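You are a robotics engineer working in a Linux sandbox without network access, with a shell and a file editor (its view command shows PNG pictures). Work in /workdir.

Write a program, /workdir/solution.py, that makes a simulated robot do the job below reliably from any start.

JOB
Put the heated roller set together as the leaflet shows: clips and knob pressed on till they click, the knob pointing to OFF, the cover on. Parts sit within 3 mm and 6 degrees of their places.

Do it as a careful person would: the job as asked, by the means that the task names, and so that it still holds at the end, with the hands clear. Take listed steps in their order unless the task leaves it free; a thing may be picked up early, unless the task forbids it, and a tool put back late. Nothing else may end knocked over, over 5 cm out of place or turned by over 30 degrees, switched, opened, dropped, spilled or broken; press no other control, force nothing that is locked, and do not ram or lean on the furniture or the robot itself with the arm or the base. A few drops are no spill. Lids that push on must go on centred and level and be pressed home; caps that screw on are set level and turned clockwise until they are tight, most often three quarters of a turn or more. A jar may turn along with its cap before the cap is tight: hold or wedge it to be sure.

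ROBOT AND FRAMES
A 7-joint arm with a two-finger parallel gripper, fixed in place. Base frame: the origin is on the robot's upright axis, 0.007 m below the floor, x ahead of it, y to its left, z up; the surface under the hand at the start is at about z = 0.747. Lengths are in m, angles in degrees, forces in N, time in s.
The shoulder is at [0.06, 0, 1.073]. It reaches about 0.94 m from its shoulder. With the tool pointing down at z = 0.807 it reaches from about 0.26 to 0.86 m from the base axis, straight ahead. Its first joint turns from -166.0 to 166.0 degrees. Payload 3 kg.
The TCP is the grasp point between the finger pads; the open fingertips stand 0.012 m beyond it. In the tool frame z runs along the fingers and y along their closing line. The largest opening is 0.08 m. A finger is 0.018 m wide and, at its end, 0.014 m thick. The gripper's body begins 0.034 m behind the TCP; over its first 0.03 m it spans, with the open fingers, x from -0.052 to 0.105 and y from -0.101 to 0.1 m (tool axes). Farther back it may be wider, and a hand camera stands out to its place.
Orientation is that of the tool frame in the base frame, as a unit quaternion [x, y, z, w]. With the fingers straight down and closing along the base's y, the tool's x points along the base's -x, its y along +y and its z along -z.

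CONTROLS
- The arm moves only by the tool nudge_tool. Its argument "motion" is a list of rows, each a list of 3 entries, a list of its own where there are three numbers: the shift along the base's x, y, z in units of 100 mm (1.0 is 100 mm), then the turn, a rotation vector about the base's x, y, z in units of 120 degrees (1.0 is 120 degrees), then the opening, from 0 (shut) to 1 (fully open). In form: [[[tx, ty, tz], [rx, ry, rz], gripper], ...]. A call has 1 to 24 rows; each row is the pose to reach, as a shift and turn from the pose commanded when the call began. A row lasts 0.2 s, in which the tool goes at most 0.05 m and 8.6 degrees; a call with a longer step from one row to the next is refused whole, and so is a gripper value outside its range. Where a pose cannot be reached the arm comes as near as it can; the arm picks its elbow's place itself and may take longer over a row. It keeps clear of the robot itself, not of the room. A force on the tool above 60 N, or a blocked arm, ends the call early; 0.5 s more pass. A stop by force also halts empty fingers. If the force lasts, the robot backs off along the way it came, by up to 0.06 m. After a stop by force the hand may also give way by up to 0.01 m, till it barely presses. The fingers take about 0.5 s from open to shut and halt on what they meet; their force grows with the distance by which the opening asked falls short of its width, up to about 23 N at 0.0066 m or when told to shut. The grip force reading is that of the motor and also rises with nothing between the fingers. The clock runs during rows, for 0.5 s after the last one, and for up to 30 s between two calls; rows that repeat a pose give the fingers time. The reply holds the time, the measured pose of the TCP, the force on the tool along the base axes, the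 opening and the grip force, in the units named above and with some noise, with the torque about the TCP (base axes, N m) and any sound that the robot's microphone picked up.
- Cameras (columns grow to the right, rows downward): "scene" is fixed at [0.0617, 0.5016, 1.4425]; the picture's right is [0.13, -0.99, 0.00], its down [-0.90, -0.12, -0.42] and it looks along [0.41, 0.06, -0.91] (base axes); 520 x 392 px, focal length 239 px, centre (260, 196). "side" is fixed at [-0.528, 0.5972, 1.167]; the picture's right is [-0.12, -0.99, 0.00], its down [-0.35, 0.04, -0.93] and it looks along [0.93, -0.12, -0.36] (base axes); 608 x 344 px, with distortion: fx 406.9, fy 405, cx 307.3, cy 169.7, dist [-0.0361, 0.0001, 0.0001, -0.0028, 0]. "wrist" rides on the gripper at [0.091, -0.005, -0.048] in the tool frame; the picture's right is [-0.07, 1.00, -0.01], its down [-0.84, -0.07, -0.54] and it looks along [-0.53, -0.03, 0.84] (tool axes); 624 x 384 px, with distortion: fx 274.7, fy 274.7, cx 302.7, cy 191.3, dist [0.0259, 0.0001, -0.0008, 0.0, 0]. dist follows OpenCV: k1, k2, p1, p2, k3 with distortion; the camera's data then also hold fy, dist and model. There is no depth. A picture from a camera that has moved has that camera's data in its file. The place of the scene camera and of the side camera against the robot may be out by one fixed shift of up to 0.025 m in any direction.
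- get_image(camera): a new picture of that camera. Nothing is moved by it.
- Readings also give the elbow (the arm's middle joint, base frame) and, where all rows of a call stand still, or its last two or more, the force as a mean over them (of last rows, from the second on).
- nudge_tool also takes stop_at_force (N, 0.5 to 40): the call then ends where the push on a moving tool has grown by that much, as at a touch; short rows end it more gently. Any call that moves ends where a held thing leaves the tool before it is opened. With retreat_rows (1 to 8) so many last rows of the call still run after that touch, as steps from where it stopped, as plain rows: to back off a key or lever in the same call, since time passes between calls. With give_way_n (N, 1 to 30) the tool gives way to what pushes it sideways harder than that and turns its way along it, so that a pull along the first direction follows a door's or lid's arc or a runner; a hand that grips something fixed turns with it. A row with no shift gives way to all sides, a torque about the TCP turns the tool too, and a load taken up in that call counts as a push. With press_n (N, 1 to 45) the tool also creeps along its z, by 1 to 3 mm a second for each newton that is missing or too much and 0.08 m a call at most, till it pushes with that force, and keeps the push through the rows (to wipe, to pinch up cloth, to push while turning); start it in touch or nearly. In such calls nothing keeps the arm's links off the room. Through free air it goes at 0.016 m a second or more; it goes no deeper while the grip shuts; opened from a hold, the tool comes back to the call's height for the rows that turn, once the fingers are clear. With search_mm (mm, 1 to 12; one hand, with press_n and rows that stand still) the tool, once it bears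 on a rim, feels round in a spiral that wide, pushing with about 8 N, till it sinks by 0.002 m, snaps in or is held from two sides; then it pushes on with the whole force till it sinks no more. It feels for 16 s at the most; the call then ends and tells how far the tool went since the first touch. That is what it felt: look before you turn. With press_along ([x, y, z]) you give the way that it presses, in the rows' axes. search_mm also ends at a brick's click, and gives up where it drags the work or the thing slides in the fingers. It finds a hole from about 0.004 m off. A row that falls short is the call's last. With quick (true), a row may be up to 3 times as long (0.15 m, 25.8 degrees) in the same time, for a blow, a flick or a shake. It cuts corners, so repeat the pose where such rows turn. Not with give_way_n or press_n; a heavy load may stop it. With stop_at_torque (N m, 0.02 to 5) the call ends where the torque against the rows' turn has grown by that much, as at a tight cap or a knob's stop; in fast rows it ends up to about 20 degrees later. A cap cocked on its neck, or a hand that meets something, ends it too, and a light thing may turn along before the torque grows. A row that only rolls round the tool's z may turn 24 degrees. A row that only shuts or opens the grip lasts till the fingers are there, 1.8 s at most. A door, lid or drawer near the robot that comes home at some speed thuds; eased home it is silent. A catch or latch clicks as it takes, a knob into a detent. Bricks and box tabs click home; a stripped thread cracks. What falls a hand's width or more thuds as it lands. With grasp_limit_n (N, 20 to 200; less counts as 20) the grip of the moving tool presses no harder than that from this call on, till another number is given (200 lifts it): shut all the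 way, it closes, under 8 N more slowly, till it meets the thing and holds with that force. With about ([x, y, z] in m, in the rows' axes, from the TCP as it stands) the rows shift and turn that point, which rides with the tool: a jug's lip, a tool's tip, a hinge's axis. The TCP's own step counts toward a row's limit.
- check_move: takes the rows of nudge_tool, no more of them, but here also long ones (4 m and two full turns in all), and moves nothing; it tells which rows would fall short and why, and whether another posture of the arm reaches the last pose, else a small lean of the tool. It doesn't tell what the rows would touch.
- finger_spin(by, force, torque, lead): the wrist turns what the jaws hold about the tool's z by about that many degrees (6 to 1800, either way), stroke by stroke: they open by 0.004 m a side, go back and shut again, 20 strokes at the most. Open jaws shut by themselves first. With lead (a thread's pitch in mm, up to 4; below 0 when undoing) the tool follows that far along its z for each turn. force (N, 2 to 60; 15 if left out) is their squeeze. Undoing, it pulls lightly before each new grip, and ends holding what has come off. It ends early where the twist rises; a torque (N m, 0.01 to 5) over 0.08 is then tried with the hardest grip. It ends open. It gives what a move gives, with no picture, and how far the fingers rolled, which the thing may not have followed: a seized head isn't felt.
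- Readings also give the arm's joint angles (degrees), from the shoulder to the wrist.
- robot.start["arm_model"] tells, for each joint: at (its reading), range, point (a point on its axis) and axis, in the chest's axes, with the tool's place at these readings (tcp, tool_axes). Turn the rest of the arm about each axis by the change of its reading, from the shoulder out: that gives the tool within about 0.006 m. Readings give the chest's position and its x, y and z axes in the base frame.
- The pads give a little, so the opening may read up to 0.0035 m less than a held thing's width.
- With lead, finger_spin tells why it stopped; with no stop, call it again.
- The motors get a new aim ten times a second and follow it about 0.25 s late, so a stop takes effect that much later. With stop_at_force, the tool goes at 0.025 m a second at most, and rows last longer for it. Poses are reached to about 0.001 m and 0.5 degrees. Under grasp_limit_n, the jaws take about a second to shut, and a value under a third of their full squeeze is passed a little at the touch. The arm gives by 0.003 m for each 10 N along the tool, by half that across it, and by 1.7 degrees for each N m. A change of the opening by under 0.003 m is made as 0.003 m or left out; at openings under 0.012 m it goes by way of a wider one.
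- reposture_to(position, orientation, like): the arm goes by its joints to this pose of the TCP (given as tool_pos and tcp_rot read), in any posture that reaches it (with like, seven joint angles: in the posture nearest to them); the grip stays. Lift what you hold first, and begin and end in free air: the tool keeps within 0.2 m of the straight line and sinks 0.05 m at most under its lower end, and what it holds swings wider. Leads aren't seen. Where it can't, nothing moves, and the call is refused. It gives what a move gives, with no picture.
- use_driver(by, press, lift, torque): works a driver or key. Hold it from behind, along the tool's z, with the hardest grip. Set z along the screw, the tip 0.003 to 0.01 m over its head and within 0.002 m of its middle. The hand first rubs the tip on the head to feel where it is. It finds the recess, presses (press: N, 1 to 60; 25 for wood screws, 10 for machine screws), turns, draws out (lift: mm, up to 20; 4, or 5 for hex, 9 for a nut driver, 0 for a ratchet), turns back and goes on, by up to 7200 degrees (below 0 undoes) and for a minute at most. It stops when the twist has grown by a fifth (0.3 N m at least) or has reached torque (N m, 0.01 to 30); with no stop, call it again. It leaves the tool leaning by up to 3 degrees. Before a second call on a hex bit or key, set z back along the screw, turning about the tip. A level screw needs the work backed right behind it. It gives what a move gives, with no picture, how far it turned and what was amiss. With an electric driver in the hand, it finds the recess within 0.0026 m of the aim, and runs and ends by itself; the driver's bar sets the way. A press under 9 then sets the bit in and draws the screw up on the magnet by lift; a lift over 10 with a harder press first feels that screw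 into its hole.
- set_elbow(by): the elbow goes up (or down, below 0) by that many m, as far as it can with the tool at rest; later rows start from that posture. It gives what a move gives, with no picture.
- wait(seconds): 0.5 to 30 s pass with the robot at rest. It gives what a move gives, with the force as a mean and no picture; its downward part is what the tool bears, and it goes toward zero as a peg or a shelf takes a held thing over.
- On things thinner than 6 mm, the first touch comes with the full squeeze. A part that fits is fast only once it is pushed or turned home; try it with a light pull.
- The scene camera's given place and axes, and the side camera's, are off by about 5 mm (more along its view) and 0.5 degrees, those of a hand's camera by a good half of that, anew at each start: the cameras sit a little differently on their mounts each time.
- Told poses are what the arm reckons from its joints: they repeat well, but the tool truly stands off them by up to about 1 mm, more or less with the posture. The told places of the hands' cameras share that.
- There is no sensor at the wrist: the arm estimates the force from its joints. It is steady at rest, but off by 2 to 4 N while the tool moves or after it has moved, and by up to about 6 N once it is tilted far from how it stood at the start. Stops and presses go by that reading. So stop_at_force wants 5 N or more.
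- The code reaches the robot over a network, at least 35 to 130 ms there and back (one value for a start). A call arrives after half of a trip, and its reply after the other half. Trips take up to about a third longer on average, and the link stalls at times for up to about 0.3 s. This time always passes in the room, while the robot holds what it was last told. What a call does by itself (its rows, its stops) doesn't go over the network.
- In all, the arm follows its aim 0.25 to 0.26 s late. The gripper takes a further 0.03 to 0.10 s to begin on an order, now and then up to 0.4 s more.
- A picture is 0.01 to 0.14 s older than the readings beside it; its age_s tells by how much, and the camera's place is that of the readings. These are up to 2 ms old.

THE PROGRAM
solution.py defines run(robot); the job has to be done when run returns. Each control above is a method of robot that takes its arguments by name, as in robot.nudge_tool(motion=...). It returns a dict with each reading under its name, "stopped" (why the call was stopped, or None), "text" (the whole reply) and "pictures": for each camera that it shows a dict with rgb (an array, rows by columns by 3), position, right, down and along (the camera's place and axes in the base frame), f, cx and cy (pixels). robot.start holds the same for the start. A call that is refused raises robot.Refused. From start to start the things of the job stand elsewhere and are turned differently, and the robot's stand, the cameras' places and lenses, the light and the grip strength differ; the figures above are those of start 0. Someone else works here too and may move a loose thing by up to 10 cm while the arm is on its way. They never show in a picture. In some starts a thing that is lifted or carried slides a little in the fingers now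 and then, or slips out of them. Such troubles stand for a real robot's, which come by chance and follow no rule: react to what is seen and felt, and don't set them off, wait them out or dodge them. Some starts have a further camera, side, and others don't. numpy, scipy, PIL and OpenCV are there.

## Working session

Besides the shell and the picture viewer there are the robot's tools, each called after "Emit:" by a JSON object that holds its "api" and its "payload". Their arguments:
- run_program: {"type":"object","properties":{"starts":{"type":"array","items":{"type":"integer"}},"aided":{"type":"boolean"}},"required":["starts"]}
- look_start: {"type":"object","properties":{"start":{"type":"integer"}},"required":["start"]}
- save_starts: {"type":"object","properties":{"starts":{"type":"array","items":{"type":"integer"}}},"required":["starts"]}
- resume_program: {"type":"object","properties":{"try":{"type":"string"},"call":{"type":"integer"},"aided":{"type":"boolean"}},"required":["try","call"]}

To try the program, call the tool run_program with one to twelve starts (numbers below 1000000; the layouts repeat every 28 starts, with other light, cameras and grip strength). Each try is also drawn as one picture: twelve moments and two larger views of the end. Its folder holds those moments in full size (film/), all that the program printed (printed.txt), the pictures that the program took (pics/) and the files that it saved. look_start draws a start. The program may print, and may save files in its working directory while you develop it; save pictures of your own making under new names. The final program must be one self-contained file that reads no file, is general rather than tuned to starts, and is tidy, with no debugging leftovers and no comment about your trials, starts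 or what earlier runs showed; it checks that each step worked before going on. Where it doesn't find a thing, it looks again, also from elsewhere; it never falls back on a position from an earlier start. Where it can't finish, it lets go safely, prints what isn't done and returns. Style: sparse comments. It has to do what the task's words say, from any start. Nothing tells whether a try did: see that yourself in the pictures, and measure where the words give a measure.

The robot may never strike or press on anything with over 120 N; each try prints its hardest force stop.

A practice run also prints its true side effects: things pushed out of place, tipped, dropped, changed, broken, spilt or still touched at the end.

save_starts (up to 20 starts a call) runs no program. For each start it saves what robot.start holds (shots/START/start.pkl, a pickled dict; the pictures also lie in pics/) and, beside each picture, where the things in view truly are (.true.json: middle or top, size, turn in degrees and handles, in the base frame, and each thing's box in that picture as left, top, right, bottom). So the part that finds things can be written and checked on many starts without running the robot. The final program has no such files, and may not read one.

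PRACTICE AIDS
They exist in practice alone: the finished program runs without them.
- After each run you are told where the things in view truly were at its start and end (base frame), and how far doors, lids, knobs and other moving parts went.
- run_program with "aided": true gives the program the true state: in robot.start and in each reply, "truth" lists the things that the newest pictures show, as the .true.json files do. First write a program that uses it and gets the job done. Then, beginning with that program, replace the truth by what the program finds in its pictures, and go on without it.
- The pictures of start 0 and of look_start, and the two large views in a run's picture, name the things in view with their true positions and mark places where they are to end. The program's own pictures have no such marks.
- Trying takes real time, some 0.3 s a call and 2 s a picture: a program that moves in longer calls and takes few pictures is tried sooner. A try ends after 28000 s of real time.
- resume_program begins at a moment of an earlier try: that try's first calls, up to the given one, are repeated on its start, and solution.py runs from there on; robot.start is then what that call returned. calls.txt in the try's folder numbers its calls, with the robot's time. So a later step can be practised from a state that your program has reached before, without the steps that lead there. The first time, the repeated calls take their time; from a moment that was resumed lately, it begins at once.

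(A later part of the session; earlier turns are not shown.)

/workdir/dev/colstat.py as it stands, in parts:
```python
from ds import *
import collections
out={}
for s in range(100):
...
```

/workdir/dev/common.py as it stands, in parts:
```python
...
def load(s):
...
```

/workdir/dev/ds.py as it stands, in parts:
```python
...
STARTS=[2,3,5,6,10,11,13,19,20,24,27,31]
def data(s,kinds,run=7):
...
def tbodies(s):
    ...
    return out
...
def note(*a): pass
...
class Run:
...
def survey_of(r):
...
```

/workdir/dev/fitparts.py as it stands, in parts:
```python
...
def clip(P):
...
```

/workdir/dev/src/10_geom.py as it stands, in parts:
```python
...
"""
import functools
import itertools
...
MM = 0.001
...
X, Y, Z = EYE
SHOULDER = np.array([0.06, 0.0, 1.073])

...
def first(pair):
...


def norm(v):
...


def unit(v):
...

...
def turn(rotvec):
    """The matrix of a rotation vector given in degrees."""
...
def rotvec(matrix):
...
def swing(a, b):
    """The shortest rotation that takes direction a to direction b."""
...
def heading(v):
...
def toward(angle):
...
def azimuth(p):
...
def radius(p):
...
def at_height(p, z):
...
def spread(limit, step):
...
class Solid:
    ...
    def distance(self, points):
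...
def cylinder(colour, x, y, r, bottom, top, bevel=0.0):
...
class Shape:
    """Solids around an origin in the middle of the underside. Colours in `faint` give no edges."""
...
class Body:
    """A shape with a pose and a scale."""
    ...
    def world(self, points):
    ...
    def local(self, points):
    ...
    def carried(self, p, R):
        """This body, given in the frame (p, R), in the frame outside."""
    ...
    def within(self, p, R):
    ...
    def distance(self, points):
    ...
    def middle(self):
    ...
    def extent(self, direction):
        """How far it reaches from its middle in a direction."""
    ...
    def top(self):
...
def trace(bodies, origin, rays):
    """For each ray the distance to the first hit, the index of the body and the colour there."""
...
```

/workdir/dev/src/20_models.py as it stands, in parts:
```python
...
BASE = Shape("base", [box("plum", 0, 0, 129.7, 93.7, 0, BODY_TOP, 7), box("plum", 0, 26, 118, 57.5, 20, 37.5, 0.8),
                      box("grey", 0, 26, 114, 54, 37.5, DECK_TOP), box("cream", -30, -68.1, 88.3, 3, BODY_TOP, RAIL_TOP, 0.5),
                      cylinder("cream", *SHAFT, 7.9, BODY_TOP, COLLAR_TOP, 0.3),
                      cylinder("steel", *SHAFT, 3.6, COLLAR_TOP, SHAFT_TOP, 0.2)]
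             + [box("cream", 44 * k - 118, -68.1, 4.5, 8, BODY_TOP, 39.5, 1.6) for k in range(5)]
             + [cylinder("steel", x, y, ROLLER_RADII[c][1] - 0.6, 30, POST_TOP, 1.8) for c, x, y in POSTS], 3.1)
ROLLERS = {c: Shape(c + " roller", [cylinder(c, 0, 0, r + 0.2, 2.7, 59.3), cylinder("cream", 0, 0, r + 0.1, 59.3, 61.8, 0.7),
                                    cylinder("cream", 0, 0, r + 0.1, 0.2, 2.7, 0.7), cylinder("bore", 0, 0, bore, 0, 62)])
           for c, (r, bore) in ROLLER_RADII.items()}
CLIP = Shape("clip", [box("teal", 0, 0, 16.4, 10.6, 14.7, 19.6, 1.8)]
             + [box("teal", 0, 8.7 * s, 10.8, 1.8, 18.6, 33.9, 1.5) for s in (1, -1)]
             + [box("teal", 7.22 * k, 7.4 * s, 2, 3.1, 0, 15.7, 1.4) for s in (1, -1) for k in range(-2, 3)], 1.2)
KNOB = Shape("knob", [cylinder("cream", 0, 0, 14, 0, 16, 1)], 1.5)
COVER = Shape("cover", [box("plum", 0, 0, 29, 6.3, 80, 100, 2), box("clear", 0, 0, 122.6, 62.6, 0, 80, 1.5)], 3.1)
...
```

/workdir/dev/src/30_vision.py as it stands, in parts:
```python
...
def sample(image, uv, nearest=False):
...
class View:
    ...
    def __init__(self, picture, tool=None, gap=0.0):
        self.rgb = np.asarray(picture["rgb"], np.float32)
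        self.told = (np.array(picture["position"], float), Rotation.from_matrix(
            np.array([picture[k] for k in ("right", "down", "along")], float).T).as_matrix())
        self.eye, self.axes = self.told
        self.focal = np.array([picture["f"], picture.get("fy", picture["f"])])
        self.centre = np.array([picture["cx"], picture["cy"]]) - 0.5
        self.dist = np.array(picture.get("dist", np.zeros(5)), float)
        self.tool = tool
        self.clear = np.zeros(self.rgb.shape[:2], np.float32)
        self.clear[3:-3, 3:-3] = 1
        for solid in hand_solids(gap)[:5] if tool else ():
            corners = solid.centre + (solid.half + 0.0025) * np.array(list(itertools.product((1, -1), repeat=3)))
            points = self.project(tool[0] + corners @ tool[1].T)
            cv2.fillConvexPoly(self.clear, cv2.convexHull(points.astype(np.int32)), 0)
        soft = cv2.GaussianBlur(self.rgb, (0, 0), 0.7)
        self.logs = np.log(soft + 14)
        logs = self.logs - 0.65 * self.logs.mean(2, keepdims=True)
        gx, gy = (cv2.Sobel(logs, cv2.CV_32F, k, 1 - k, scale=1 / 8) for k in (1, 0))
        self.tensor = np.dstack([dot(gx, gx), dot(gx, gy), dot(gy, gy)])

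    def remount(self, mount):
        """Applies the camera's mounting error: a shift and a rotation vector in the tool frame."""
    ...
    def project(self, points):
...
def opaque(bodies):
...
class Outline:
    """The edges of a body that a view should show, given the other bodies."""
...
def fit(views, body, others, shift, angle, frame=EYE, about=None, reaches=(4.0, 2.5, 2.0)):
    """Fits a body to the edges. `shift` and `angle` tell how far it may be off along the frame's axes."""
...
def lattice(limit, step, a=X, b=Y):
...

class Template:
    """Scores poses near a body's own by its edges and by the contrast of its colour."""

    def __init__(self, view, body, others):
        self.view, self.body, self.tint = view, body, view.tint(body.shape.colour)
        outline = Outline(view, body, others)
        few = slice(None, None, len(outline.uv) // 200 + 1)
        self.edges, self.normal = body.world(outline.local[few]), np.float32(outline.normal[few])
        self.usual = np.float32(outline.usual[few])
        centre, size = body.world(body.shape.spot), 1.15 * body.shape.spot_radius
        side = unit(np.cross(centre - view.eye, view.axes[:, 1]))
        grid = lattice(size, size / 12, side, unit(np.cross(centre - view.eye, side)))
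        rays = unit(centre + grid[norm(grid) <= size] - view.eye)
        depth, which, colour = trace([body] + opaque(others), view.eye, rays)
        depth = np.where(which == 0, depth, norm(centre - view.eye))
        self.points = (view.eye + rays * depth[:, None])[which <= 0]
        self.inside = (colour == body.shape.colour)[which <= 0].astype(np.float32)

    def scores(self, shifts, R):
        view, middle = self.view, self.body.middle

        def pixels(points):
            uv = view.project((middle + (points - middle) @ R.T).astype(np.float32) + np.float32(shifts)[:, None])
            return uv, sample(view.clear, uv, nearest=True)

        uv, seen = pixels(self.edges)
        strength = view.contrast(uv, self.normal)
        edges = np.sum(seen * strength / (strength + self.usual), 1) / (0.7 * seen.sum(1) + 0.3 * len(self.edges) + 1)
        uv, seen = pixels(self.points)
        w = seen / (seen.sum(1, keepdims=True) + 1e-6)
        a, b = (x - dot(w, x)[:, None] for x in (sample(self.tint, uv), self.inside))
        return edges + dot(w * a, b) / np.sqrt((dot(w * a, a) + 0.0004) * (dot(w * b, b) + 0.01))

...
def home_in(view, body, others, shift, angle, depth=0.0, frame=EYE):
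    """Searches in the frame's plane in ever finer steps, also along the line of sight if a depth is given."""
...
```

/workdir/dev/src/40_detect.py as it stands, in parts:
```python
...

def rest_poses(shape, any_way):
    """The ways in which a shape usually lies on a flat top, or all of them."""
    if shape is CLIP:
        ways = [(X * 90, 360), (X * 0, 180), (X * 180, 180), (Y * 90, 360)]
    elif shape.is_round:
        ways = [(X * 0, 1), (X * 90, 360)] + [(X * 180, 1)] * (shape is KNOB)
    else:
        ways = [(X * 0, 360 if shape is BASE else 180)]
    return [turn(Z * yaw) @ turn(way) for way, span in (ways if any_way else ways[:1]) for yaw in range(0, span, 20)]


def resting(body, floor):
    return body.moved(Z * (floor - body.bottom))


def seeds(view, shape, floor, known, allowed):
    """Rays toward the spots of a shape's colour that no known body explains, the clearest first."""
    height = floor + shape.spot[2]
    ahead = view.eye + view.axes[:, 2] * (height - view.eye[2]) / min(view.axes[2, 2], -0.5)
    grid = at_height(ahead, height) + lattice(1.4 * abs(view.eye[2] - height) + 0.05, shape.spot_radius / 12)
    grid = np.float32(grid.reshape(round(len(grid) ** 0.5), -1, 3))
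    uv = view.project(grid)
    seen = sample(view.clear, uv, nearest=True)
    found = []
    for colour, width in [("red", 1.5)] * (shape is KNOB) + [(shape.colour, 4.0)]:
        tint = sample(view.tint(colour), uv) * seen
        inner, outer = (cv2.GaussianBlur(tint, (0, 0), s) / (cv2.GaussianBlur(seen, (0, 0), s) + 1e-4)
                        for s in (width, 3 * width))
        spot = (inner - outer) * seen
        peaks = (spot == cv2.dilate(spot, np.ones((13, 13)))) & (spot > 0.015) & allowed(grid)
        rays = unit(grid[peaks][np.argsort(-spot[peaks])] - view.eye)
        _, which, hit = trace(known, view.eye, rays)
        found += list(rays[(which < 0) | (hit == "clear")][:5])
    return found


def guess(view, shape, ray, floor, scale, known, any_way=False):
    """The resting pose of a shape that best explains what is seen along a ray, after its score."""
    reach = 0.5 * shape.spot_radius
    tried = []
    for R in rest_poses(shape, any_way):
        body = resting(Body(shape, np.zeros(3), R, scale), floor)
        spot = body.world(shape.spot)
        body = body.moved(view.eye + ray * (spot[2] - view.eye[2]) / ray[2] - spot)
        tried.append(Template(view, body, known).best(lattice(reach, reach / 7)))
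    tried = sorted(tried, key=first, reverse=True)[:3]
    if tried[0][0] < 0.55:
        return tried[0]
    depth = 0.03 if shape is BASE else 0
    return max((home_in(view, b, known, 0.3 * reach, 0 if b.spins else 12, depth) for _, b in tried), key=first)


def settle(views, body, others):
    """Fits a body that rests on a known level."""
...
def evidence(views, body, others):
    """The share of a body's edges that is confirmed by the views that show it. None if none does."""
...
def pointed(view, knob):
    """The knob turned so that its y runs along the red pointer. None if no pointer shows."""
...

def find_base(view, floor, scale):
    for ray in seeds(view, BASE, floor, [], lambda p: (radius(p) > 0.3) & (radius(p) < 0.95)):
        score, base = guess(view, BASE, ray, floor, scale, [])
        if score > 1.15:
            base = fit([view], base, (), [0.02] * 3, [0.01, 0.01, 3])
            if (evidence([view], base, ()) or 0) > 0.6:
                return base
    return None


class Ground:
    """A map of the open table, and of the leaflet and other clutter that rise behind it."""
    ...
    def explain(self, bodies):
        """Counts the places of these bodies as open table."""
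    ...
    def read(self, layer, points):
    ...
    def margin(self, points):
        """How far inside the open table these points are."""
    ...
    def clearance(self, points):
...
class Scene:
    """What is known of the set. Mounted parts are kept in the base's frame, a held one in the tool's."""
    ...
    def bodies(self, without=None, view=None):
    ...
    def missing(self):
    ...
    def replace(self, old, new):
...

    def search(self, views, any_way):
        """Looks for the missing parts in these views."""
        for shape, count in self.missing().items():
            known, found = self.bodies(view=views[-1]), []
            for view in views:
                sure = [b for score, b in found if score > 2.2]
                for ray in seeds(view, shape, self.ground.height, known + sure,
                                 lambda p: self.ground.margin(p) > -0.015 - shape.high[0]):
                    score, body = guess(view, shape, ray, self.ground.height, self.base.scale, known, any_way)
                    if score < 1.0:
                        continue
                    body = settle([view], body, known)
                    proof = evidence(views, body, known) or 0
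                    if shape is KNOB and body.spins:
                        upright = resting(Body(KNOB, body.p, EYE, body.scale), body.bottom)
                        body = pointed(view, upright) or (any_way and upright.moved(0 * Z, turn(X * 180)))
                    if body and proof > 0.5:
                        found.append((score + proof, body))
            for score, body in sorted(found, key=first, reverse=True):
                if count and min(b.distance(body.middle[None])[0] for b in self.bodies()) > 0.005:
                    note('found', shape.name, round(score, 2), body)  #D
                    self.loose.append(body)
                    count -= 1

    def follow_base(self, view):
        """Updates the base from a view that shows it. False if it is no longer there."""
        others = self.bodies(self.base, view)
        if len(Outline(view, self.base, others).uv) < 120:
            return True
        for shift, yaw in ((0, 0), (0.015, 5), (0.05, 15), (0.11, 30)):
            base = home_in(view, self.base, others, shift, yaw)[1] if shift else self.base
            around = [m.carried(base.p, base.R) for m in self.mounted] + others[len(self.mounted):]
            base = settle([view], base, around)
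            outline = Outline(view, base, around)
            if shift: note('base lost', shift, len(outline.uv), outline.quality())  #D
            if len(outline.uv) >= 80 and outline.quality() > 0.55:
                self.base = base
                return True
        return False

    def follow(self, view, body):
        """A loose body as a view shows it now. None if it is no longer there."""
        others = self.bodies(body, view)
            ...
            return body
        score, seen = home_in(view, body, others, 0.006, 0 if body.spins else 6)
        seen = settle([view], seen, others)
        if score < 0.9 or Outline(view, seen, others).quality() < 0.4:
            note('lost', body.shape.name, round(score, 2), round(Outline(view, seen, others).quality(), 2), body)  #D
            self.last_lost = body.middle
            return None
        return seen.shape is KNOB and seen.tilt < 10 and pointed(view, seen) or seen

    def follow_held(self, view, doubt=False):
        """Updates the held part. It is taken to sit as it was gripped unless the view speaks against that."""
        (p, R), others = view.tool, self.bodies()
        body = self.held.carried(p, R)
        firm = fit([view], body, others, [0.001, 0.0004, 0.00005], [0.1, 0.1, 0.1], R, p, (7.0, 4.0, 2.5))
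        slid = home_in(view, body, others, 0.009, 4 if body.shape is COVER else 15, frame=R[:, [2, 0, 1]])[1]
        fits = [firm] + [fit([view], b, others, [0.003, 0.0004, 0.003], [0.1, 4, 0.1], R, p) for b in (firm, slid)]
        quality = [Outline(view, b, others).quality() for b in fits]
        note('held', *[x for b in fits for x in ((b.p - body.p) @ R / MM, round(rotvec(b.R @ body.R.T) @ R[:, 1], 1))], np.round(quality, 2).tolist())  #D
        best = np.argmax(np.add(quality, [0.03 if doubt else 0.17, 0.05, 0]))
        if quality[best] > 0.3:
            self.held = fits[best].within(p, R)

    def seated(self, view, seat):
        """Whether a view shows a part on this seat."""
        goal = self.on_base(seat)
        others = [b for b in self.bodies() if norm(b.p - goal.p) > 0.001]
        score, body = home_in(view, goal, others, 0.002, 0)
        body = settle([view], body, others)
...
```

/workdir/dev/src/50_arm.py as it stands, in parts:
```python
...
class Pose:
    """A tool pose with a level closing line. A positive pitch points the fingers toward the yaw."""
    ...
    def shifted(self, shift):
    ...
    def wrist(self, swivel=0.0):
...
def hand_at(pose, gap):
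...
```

View /workdir/tmp/a.png

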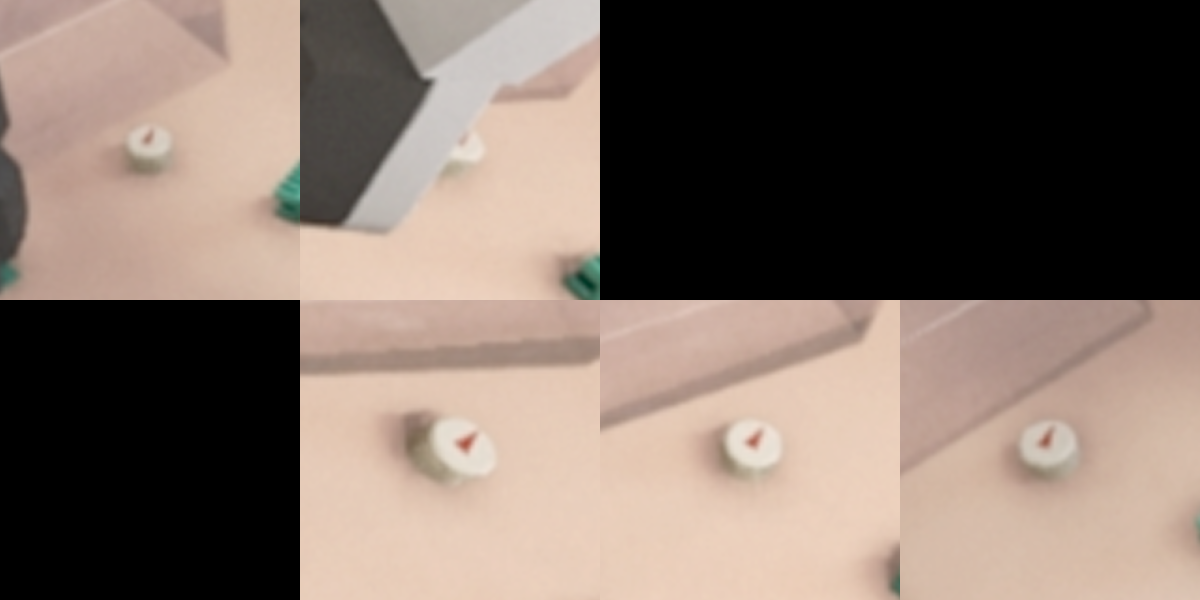

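```bash
cd /workdir/dev; cp -r src src_012; python - <<'E'
import re
def sub(f,a,b,cnt=1):
    s=open('src/'+f).read(); assert a in s,(f,a); open('src/'+f,'w').write(s.replace(a,b,cnt))
def block(f,a,b,new):
    s=open('src/'+f).read(); i=s.index(a); j=s.index(b,i) if b else len(s); open('src/'+f,'w').write(s[:i]+new+s[j:])
sub('20_models.py','KNOB = Shape("knob", [cylinder("cream", 0, 0, 14, 0, 16, 1)], 1.5)','KNOB = Shape("knob", [cylinder("cream", 0, 0, 14, 0, 16, 1), cylinder("red", 0, 0, 5, 16, 16.05)], 1.5, faint=("red",))')
block('30_vision.py','class Template:','    def scores','''class Template:
    """Scores poses near a body's own by its edges and by the contrast of its colour."""

    def __init__(self, view, body, others):
        marked = body.shape is KNOB and body.tilt < 45
        own = "red" if marked else body.shape.colour
        self.view, self.body, self.tint = view, body, view.tint(own)
        outline = Outline(view, body, others)
        few = slice(None, None, len(outline.uv) // 200 + 1)
        self.edges, self.normal = body.world(outline.local[few]), np.float32(outline.normal[few])
        self.usual = np.float32(outline.usual[few])
        centre, size = body.world(body.shape.spot), 1.15 * body.shape.spot_radius
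        side = unit(np.cross(centre - view.eye, view.axes[:, 1]))
        grid = lattice(size, size / 12, side, unit(np.cross(centre - view.eye, side)))
        rays = unit(centre + grid[norm(grid) <= size] - view.eye)
        depth, which, colour = trace([body] + opaque(others), view.eye, rays)
        depth = np.where(which == 0, depth, norm(centre - view.eye))
        used = which == 0 if marked else which <= 0
        self.points, self.inside = (view.eye + rays * depth[:, None])[used], np.float32(colour[used] == own)

''')
block('40_detect.py','def rest_poses','def guess','''def rest_poses(shape, any_way):
    """The ways in which a shape usually lies on a flat top, or all of them."""
    ways = {BASE: [(X * 0, 360)], COVER: [(X * 0, 180)], KNOB: [(X * 0, 1), (X * 90, 360), (X * 180, 1)],
            CLIP: [(X * 90, 360), (X * 0, 180), (X * 180, 180), (Y * 90, 360)]}.get(shape, [(X * 0, 1), (X * 90, 180)])
    return [turn(Z * yaw) @ turn(way) for way, span in (ways if any_way else ways[:1]) for yaw in range(0, span, 20)]


def resting(body, floor):
    return body.moved(Z * (floor - body.bottom))


def flipped(body):
    return body.moved(0 * Z, turn(body.R[:, 0] * 180))


def seeds(view, shape, floor, known, allowed):
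    """Rays toward the spots of a shape's colour that no known body explains, the clearest first."""
    found = []
    for colour, level, size in [("red", shape.high[2], 4)] * (shape is KNOB) + [(shape.colour, shape.spot[2], 10)]:
        height = floor + level
        ahead = view.eye + view.axes[:, 2] * (height - view.eye[2]) / min(view.axes[2, 2], -0.5)
        grid = at_height(ahead, height) + lattice(1.4 * abs(view.eye[2] - height) + 0.05, shape.spot_radius / 9)
        grid = np.float32(grid.reshape(round(len(grid) ** 0.5), -1, 3))
        uv = view.project(grid)
        seen = sample(view.clear, uv, nearest=True)
        tint, weight = (cv2.GaussianBlur(x, (0, 0), 0.28 * size) for x in (sample(view.tint(colour), uv) * seen, seen))
        tint /= weight + 1e-4
        ring = [np.roll(tint, np.int32(np.round(size * toward(a)[:2])), (0, 1)) for a in range(0, 360, 45)]
        spot = (tint - 0.5 * (np.sort(ring, 0)[-2] + np.sort(ring, 0)[-3])) * seen
        peaks = (spot == cv2.dilate(spot, np.ones((11, 11)))) & (spot > 0.015) & allowed(grid)
        rays = unit(grid[peaks][np.argsort(-spot[peaks])] + Z * (shape.spot[2] - level) - view.eye)
        _, which, hit = trace(known, view.eye, rays)
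        found += list(rays[(which < 0) | (hit == "clear")][:5])
    return found


''')
block('40_detect.py','    def search(self','    def follow_base','''    def search(self, views, any_way):
        """Looks for the missing parts on the table in these views."""
        ground = self.ground
        for shape, count in self.missing().items():
            known, found = self.bodies(view=views[-1]), []
            rim = -0.005 if any_way and shape is not COVER else -0.015 - shape.high[0]
            for view in views:
                sure = [b for score, b in found if score > 2.2]
                for ray in seeds(view, shape, ground.height, known + sure, lambda p: ground.margin(p) > rim):
                    score, body = guess(view, shape, ray, ground.height, self.base.scale, known, any_way)
                    body = score > 0.75 and oriented(view, settle([view], body, known))
                    if not body or body.tilt > 45 and shape is not CLIP and not any_way:
                        continue
                    proof = evidence(views, body, known) or 0
                    unusual = 0.25 * (body.tilt > 45 and shape is not CLIP)
                    if proof > 0.5 + 0.5 * unusual and score + proof > 1.6 + unusual:
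                        found.append((score + proof - unusual, body))
            for score, body in sorted(found, key=first, reverse=True):
                if count and min(b.distance(body.middle[None])[0] for b in self.bodies()) > 0.005:
                    note('found', shape.name, round(score, 2), body)  #D
                    self.loose.append(body)
                    count -= 1

''')
sub('40_detect.py','def find_base(','''def oriented(view, body):
    """Settles what a round part's outline leaves open. A roller's ends are alike, so the handier one is its top."""
    if body.shape is KNOB and not 45 < body.tilt < 135:
        upright = body if body.tilt < 90 else flipped(body)
        return pointed(view, upright) or flipped(upright)
    if body.shape is KNOB:
        facing = body if body.R[:, 2] @ (view.eye - body.middle) > 0 else flipped(body)
        return facing if pointed(view, facing) else flipped(facing)
    if body.shape.is_round and body.R[:, 2] @ (3 * Z - toward(azimuth(body.p))) < 0:
        return flipped(body)
    return body


def find_base(''')
block('40_detect.py','        score, seen = home_in(view, body, others, 0.006','    def seated','''        score, seen = home_in(view, body, others, 0.006, 0 if body.spins else 6)
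        seen = settle([view], seen, others)
        quality = Outline(view, seen, others).quality()
        if quality < (0.68 if score < 0.9 or body.shape is CLIP else 0.4):
            note('lost', body.shape.name, round(score, 2), round(quality, 2), body)  #D
            self.last_lost = body.middle
            return None
        return seen.shape is KNOB and seen.tilt < 10 and pointed(view, seen) or seen

    def follow_held(self, view, doubt=False):
        """Updates the held part. It is taken to sit as it was gripped unless the view speaks against that."""
        (p, R), others = view.tool, self.bodies()
        body = self.held.carried(p, R)
        slid = home_in(view, body, others, 0.008, 4 if body.shape is COVER else 12, frame=R[:, [2, 0, 1]])[1]
        fits = [fit([view], b, others, [0.002, 0.0004, 0.002], [0.1, 3, 0.1], R, p, (reach, 3.0, 2.0))
                for b, reach in ((body, 7.0), (slid, 4.0))]
        before, *quality = (Outline(view, b, others).quality() for b in [body] + fits)
        best = int(quality[1] > quality[0] + 0.08)
        ends = body.shape.high[2] * np.array([0 * Z, Z])
        moved = norm(np.cross(fits[best].world(ends) - body.world(ends), unit(body.world(ends) - view.eye))).max()
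        note('held', *[x for b in fits for x in ((b.p - body.p) @ R / MM, round(rotvec(b.R @ body.R.T) @ R[:, 1], 1))], np.round([before] + quality, 2).tolist(), round(moved / MM, 1))  #D
        if quality[best] > max(0.6, before + 0.1) and moved > (0.0008 if doubt else 0.0016):
            note('SLID')  #D
            self.held = fits[best].within(p, R)

''')
E
cat > tdet.py <<'E'
from ds import *
import ds,time,sys
from multiprocessing import Pool
cal=pickle.load(open('cal.pkl','rb'))
def one(job):
    if isinstance(job,int):
        s=job; V=data(s,['survey']); [v.remount(cal[s][3]) for v in V]; base=Body(BASE,*cal[s][:3]); T=[(t.shape.name,t.middle) for t in tbodies(s)]
    else:
        r=Run(job); V,C,base=survey_of(r); s=int(job.split('start')[1]); T=[(t.shape.name,t.middle) for t in tbodies(s%28)]
    t0=time.time(); N=[]; ds.note=lambda *a:N.append(a)
    sc=Scene(base,Ground(V,base)); sc.search(V,False); m=len(sc.missing()); sc.ground.explain(sc.loose); sc.search(V,True); out=[]
    for b in sc.loose:
        d=min(norm((c-b.middle)[:2]) for n,c in T if n==b.shape.name)
        if d>.004: out.append((b.shape.name,round(d*1e3)))
    lo={}
    for a in N: lo[a[1][:4]]=min(lo.get(a[1][:4],9),round(float(a[2]),2))
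    print(job,m,{k.name:v for k,v in sc.missing().items()},out,list(lo.values()),round(time.time()-t0,1))
if __name__=='__main__':
    Pool(2).map(one,(STARTS if '7' in sys.argv[1:] else [])+[os.path.basename(d) for a in sys.argv[1:] for d in sorted(glob.glob(f'/workdir/runs/{a}_*'))],1)
E
python tdet.py 7 011 012
```

```text
2 0 {} [] [2.26, 2.45, 2.52, 2.64, 2.23, 2.48] 13.2
5 1 {'clip': 1} [('blue roller', 57)] [2.48, 2.35, 2.3, 2.17, 2.42, 2.2] 14.7
10 1 {} [('yellow roller', 541)] [2.36, 2.5, 2.07, 2.6, 1.69, 2.25] 20.8
13 0 {} [] [2.22, 2.38, 2.37, 2.46, 2.17, 2.46] 14.6
20 2 {'clip': 1, 'yellow roller': 1} [('blue roller', 111)] [2.26, 2.53, 1.99, 1.71, 2.29, 2.31] 20.2
27 0 {} [] [2.37, 2.49, 2.03, 2.58, 2.47, 2.27] 18.2
011_start6 0 {} [] [2.29, 2.42, 2.47, 2.42, 2.23, 2.25] 31.6
012_start2 0 {} [] [2.32, 2.45, 2.36, 2.68, 2.35, 2.42] 29.3
012_start23 0 {} [] [2.2, 2.32, 2.4, 2.55, 2.46, 2.19] 27.8
012_start3 0 {} [] [2.32, 2.41, 2.28, 2.32, 2.37, 2.25] 35.2
3 1 {'yellow roller': 1} [] [2.34, 2.48, 2.25, 2.46, 2.48, 2.36] 19.6
6 0 {} [] [2.25, 2.48, 2.54, 2.53, 2.03, 2.46] 13.7
11 0 {} [('blue roller', 5)] [2.27, 2.47, 2.21, 2.26, 1.88, 2.24] 16.4
19 0 {} [] [2.3, 2.36, 2.52, 2.49, 2.26, 2.3] 16.1
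24 1 {} [('yellow roller', 1025)] [2.21, 2.26, 2.25, 2.39, 1.65, 1.81] 20.9
31 1 {'yellow roller': 1} [] [2.22, 2.45, 2.57, 2.54, 2.36, 2.38] 18.4
012_start13 0 {} [] [2.21, 2.3, 2.46, 2.36, 2.19, 2.16] 37.4
012_start20 0 {} [] [2.36, 2.4, 2.11, 2.4, 2.16, 2.1] 37.1
012_start24 0 {} [] [2.32, 2.43, 2.36, 2.49, 2.45, 1.99] 35.0
```

```bash
cd /workdir/dev; cat > ed.py <<'E'
def sub(f,a,b,cnt=1):
    import glob; f=glob.glob(f'/workdir/dev/src/{f}*')[0]
    s=open(f).read(); assert a in s,(f,a); open(f,'w').write(s.replace(a,b,cnt))
def block(f,a,b,new):
    import glob; f=glob.glob(f'/workdir/dev/src/{f}*')[0]
    s=open(f).read(); i=s.index(a); j=s.index(b,i) if b else len(s); open(f,'w').write(s[:i]+new+s[j:])
E
python - <<'E'
from ed import *
sub('40','score + proof > 1.6 + unusual','score + proof > 1.72 + unusual')
E
cat > src/60_plan.py <<'E'
# ---------------------------------------------------------------- planning

CRUISE = 0.118
INNER_RADIUS = 0.68
GRIP_DEPTH = {CLIP: -4.0, KNOB: -3.0, COVER: 2.0}
LYING_GRIP = {CLIP: 18.0, KNOB: 13.0}
TIPPING_PITCH = -55.0


def lowest(pose, gap, held=None):
    return min(hand_at(pose, gap)[:, 2].min(), held.carried(pose.p, pose.R).bottom if held else 9.0)


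def at_level(pose, z):
    return Pose(at_height(pose.p, z), pose.yaw, pose.pitch)


def ranked(options):
    return sorted((o for o in options if o[0] < np.inf), key=first)


def squared(body, normal=Y):
    """A body as it ends up against flat faces with this normal. Between the pads it is centred too."""
    inside = normal @ body.R
    if body.shape.is_round:
        inside = inside * ([0, 0, 1] if abs(inside[2]) > 0.7 else [1, 1, 0])
    else:
        inside = inside * (np.abs(inside) == np.abs(inside).max())
    return body.moved(-normal * (body.middle @ normal), swing(body.R @ unit(inside), normal))


def grips(body):
    """Points to grip a body at, each with the tool's yaw, the width between the pads and the grip's skew."""
    shape, axis = body.shape, body.R[:, 2]
    if abs(axis[2]) < 0.7:
        point = body.world(Z * LYING_GRIP.get(shape, 45.0) * MM)
        ways = [(point, heading(axis) + a) for a in (0, 180)] + [(body.middle, heading(axis) + a) for a in (90, 270)]
    else:
        depth = GRIP_DEPTH.get(shape, 6.0) if axis[2] > 0 else 15.0
        point = body.middle + np.sign(axis[2]) * axis * (body.size[2] / 2 - depth * MM)
        step = 15 if shape.is_round else 90 if shape is COVER else 180
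        ways = [(point, heading(body.R[:, 0]) + a) for a in range(0, 360, step)]
    if shape is not COVER:
        return [(p, yaw, 2 * body.extent(toward(yaw + 90)), 0) for p, yaw in ways]
    handle = 2 * shape.solids[0].half * body.scale
    return [(p, yaw + skew, handle[1 - k % 2], abs(skew))
            for k, (p, yaw) in enumerate(ways) for skew in ((0, 13, -13) if k % 2 else (0, 25, -25))]


def bringing(held, goal, spin):
    """The tool pose that stands a held body upright at a goal, turned by `spin` against it."""
    pitch = np.degrees(np.arctan2(-held.R[0, 2], -held.R[2, 2]))
    yaw = heading(goal.R[:, 0]) + spin - heading(Pose(goal.p, 0, pitch).R @ held.R[:, 0])
    return Pose(goal.p - Pose(goal.p, yaw, pitch).R @ held.p, yaw, pitch)


Pick = collections.namedtuple("Pick", "cost pose opening width skew")


class Planner:
    """Chooses poses that are in reach and clear of everything. Options are tuples that begin with a cost."""

    def __init__(self, scene):
        self.scene, self.failed = scene, []

    def cost(self, pose, gap, bodies):
        if not pose.reachable:
            return np.inf
        room = min(clearance(pose.shifted(Z * up), gap, bodies, self.scene.ground) for up in (0, 0.03)) / MM
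        stretch = max(0, norm(pose.wrist() - SHOULDER) - 0.69) / MM
        return np.inf if room < 1 else 25 / room + abs(pose.twist - 20) / 70 + abs(pose.pitch) / 6 + stretch / 5

    def picks(self, body, far=False):
        """The ways to take a body. For a far body, or one with a far seat, the tool may lean outward."""
        bodies, options = self.scene.bodies(body) + [body], []
        for point, yaw, width, skew in grips(body):
            outward = np.cos(np.radians(yaw - azimuth(point)))
            leans = [0] + [20, 25, 30] * bool(body.tilt > 45)
            if (far or radius(point) > 0.75) and (abs(outward) > 0.8 or body.shape is KNOB or not body.spins):
                leans += [s * lean for lean in (8, 15, 22, 28, 34, 41) for s in ((1, -1) if far else [np.sign(outward)])]
            for pitch in leans:
                pose = Pose(point, yaw, pitch)
                pose = pose.shifted(Z * max(0, body.bottom + 0.002 - lowest(pose, width)))
                if pose.p[2] > min(body.top + 0.006, point[2] + 0.014):
                    continue
                tried = sum(norm(q.p - pose.p) < 0.01 and abs(q.yaw - pose.yaw) < 25 for q in self.failed)
                for spare in (0.016, 0.009, 0.005):
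                    cost = self.cost(pose, width + spare, bodies)
                    options.append(Pick(cost + 3 * tried + skew / 2, pose, width + spare, width, skew))
                    if cost < 7 + abs(pitch) / 6:
                        break
        return ranked(options)

    def seatings(self, held, width, goal, others, chosen=None):
        """Options of cost, pose and spin that put a held body on its seat. A spin once chosen is favoured."""
        spins = range(0, 360, 360 if held.shape is KNOB else 15 if held.shape.is_round else 180)
        return ranked((self.cost(pose, width + 0.004, others) - 10 * (spin == chosen), pose, spin)
                      for spin in spins for pose in [bringing(held, goal, spin)] if abs(pose.pitch) < 25)

    def pressings(self, goal, yaw):
        """Options of cost and pose in which the shut fingertips touch the top of a seated part."""
        others, options = [b for b in self.scene.bodies() if norm(b.p - goal.p) > 0.001], []
        for spin, pitch in itertools.product(range(0, 360, 15 if goal.shape.is_round else 180), (0, 8, -8, 15, -15, 22, -22)):
            pose = Pose(at_height(goal.p, goal.top), heading(goal.R[:, 0]) + spin, pitch)
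            pose = pose.shifted(pose.R @ [-0.007 * np.sign(pitch), 0, -0.012])
            options.append((self.cost(pose, 0, others) + abs(pose.yaw - yaw) / 40, pose))
        return ranked(options)

    def lowered(self, pose, held, width):
        bottom = min(held.carried(pose.p, pose.R).bottom, lowest(pose, width) - 0.002)
        return pose.shifted(Z * (self.scene.ground.height - bottom))

    def is_free(self, pose, held, width):
        down, others = held.carried(pose.p, pose.R), self.scene.bodies()
        room = min(b.distance(at_height(down.middle, down.bottom)[None])[0] for b in others) - norm(down.size[:2]) / 2
        return room > 0 and self.cost(pose, width + 0.014, others) < np.inf

    def level_pitch(self, held):
        """The pitch nearest to straight down at which the held body would rest flat."""
        pitch = np.degrees(np.arctan2(-held.R[0, 2], -held.R[2, 2]))
        return (pitch + 47) % 90 - 47

    def spots(self, body, goal, others):
        """Free places on the table, in easy reach and on the way to the goal, the best first."""
        ground = self.scene.ground
        points = ground.grid[::3, ::3].reshape(-1, 3)
        points = points[(np.abs(radius(points) - 0.56) < 0.19) & (ground.margin(points) > 0.04)]
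        size = norm(body.size[:2]) / 2
        edge = ground.margin(points) - size
        room = np.min([b.distance(points) for b in others], 0) - size
        cost = (0.3 / np.clip(room, 0.01, 0.13) + 0.3 / np.clip(edge, 0.01, 0.1) + 5 * norm(points - body.p)
                + 3 * norm(points - goal.p) + 3 * (self.scene.base.distance((points + body.p) / 2) < 0.01)
                + 25 * np.maximum(np.abs(radius(points) - 0.5) - 0.07, 0))
        order = np.argsort(cost)
        return points[order[(room[order] > 0.01) & (edge[order] > -0.01)]]

    def rests(self, body, held, width, pitch, goal, others):
        """Options of cost and pose that set a held body down on the table with the tool at this pitch."""
        options = []
        for rank, spot in enumerate(self.spots(body, goal, others)[:80]):
            for twist in (0, -20, 20) if pitch == TIPPING_PITCH else range(-90, 181, 30):
                pose = Pose(spot, azimuth(spot) + twist, pitch)
                down = held.carried(pose.p, pose.R)
                if abs(down.R[2, 2]) < 0.7 and pitch != TIPPING_PITCH and down.R[:, 2] @ toward(azimuth(spot)) > -0.8:
                    continue
                pose = self.lowered(pose, held, width)
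                askew = (1 - down.R[:, 0] @ goal.R[:, 0]) * (held.shape is KNOB)
                options.append((self.cost(pose, width + 0.016, others) + 0.3 * rank + 5 * askew, pose))
            if sum(o[0] < 8 + abs(pitch) / 6 for o in options) >= 6:
                break
        return ranked(options)

    def transfers(self, body, goal):
        """Yields a pick, a put and the put's pitch, which is None for a put on the goal.

        The goal comes first, then tipping a lying part up, then just moving it to an easier place."""
        picks, others = self.picks(body, radius(goal.p) > 0.75), self.scene.bodies(body)
        direct = [o for o in picks if body.shape is goal.shape and body.tilt < 10 and not o.skew
                  and o.cost < picks[0].cost + 8]
        if body.shape in ROLLERS.values():
            direct = {o.pose.pitch: o for o in reversed(direct)}.values()
        pairs = [(o.cost + cost, o, put) for o in direct
                 for cost, put, _ in self.seatings(body.within(o.pose.p, o.pose.R), o.width, goal, others)[:1]]
        for _, pick, put in ranked(pairs)[:10]:
            yield pick, put, None
        tipping = [o for o in picks if body.tilt > 45 and o.pose.pitch >= 20
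                   and (body.tilt > 135 or body.R[:, 2] @ toward(o.pose.yaw) < -0.7)]
        for pick, pitch in [(o, TIPPING_PITCH) for o in tipping[:4]] + [(o, o.pose.pitch) for o in picks[:10]]:
            held = body.within(pick.pose.p, pick.pose.R)
            for _, put in self.rests(body, held, pick.width, pitch, goal, others)[:2]:
                yield pick, put, pitch

    def draws(self):
        """Shifts that bring the base nearer, each after its cost and before the loose parts in its way."""
        scene, options = self.scene, []
        for angle in spread(40, 10):
            shift = -0.044 * toward(azimuth(scene.base.p) + angle)
            base = scene.base.moved(shift)
            blocking = [b for b in scene.loose if base.distance(b.middle + CUBE * b.size / 2 @ b.R.T).min() < 0.004]
            if scene.ground.margin(base.p) > 0.08:
                options.append((len(blocking) + abs(angle) / 50, shift, blocking))
        return ranked(options)

    def above(self, pose, held=None):
        """The pose raised until the hand and its load pass over everything."""
        level = max([self.scene.ground.height + CRUISE] + [b.top + 0.018 for b in self.scene.bodies()])
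        return pose.shifted(Z * max(0, level - lowest(pose, 0.04, held)))

    def inward(self, pose, held):
        """The pose drawn in to easy reach. A load stays well over the table."""
        ground = self.scene.ground
        places = ground.grid[(radius(ground.grid) < INNER_RADIUS) & (ground.margins > 0.07)]
        if held and len(places):
            return pose.shifted(at_height(places[np.argmin(norm(places - pose.p))] - pose.p, 0))
        return pose.shifted(toward(azimuth(pose.p)) * min(0, INNER_RADIUS - radius(pose.p)))

    def route(self, start, goal, held=None):
        """Up, over and along to above the goal. Long ways and turns keep away from the back of the table."""
        ends = [self.above(start, held), self.above(goal, held)]
        if norm(ends[1].p[:2] - ends[0].p[:2]) < 0.12 and abs(goal.yaw - start.yaw) < 30:
            return ends
        a, b = (self.inward(q, held) for q in ends)
        middle = (a.p + b.p) / 2
        middle += toward(azimuth(middle)) * max(0, 0.38 - radius(middle))
        middle = Pose(middle, (a.yaw + b.yaw) / 2, np.median([a.pitch, 0, b.pitch]))
        return [ends[0], a, self.above(middle, held), b, ends[1]]


E
python - <<'E'
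from ed import *
sub('10','import functools','import collections\nimport functools')
sub('10','SHOULDER =','CUBE = np.array(list(itertools.product((-1, 0, 1), repeat=3)))\nSHOULDER =')
sub('30','''            corners = solid.centre + (solid.half + 0.0025) * np.array(list(itertools.product((1, -1), repeat=3)))
''','''            corners = solid.centre + (solid.half + 0.0025) * CUBE
''')
E
python - <<'E'
import pickle; d=pickle.load(open('/workdir/dev/leafpose.pkl','rb')); print(type(d), list(d.items())[:2] if isinstance(d,dict) else d[:2])
E
cat leafpose.py | tail -n 25
```

```text
<class 'dict'> [(0, array([0.60802373, 0.6223195 , 0.99622589, 0.53284266, 0.39620689,
       0.28016921])), (1, array([0.68108267, 0.49187729, 0.78778924, 0.52573239, 0.44543354,
       0.31549283]))]
from common import *
from scipy.optimize import least_squares
from scipy.spatial.transform import Rotation as Rot
res=pickle.load(open('leafH.pkl','rb'))
np.set_printoptions(precision=3,suppress=True,linewidth=200)
out={}
for s in range(40):
    d=load(s); n,c,H=res[s]; p=d['pictures'][c]; T=truth(s); zt=T[0]['foot_top_z'][0]
    g=np.array([[u,v] for u in (40,225,410) for v in (30,160,290)],float)
    px=cv2.perspectiveTransform(g[None],np.linalg.inv(H))[0]/2-.25
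    def P(x):
        a=x[2]; f=np.array([np.cos(a),np.sin(a),0]); e=np.array([np.sin(a),-np.cos(a),0]); u=f*np.sin(x[3])+np.array([0,0,np.cos(x[3])])
        return np.array([x[0],x[1],zt])+e*((g[:,:1]/450-.5)*x[4])+u*((1-g[:,1:]/324)*x[5])
    b=T[0]['centre']; a=np.arctan2(b[1],b[0])
    r=least_squares(lambda x:(proj(p,P(x))-px).ravel(),[.85*np.cos(a),.85*np.sin(a),a,.35,.45,.32]); x=r.x; out[s]=x
    w=d['pictures']['wrist']; R=Rot.from_quat(d['tcp_rot']).as_matrix()
    f=np.array([np.cos(x[2]),np.sin(x[2])]); e=np.array([f[1],-f[0]])
    Q=np.array([t['centre'][:2] for t in T])-x[:2]
    print(s,x[:2],np.degrees(x[2:4]).round(),x[4:],'things f',(Q@f).min().round(2),(Q@f).max().round(2),'e',(Q@e).min().round(2),(Q@e).max().round(2),'| cam',R.T@(w['position']-d['tool_pos']),R.T@w['along'],w['rgb'].shape[:2],w['f'])
pickle.dump(out,open('leafpose.pkl','wb'))
save('a.png',grid([cv2.resize(load(s)['pictures']['wrist']['rgb'],(374,230),interpolation=cv2.INTER_AREA) for s in range(2,32)],5))
```

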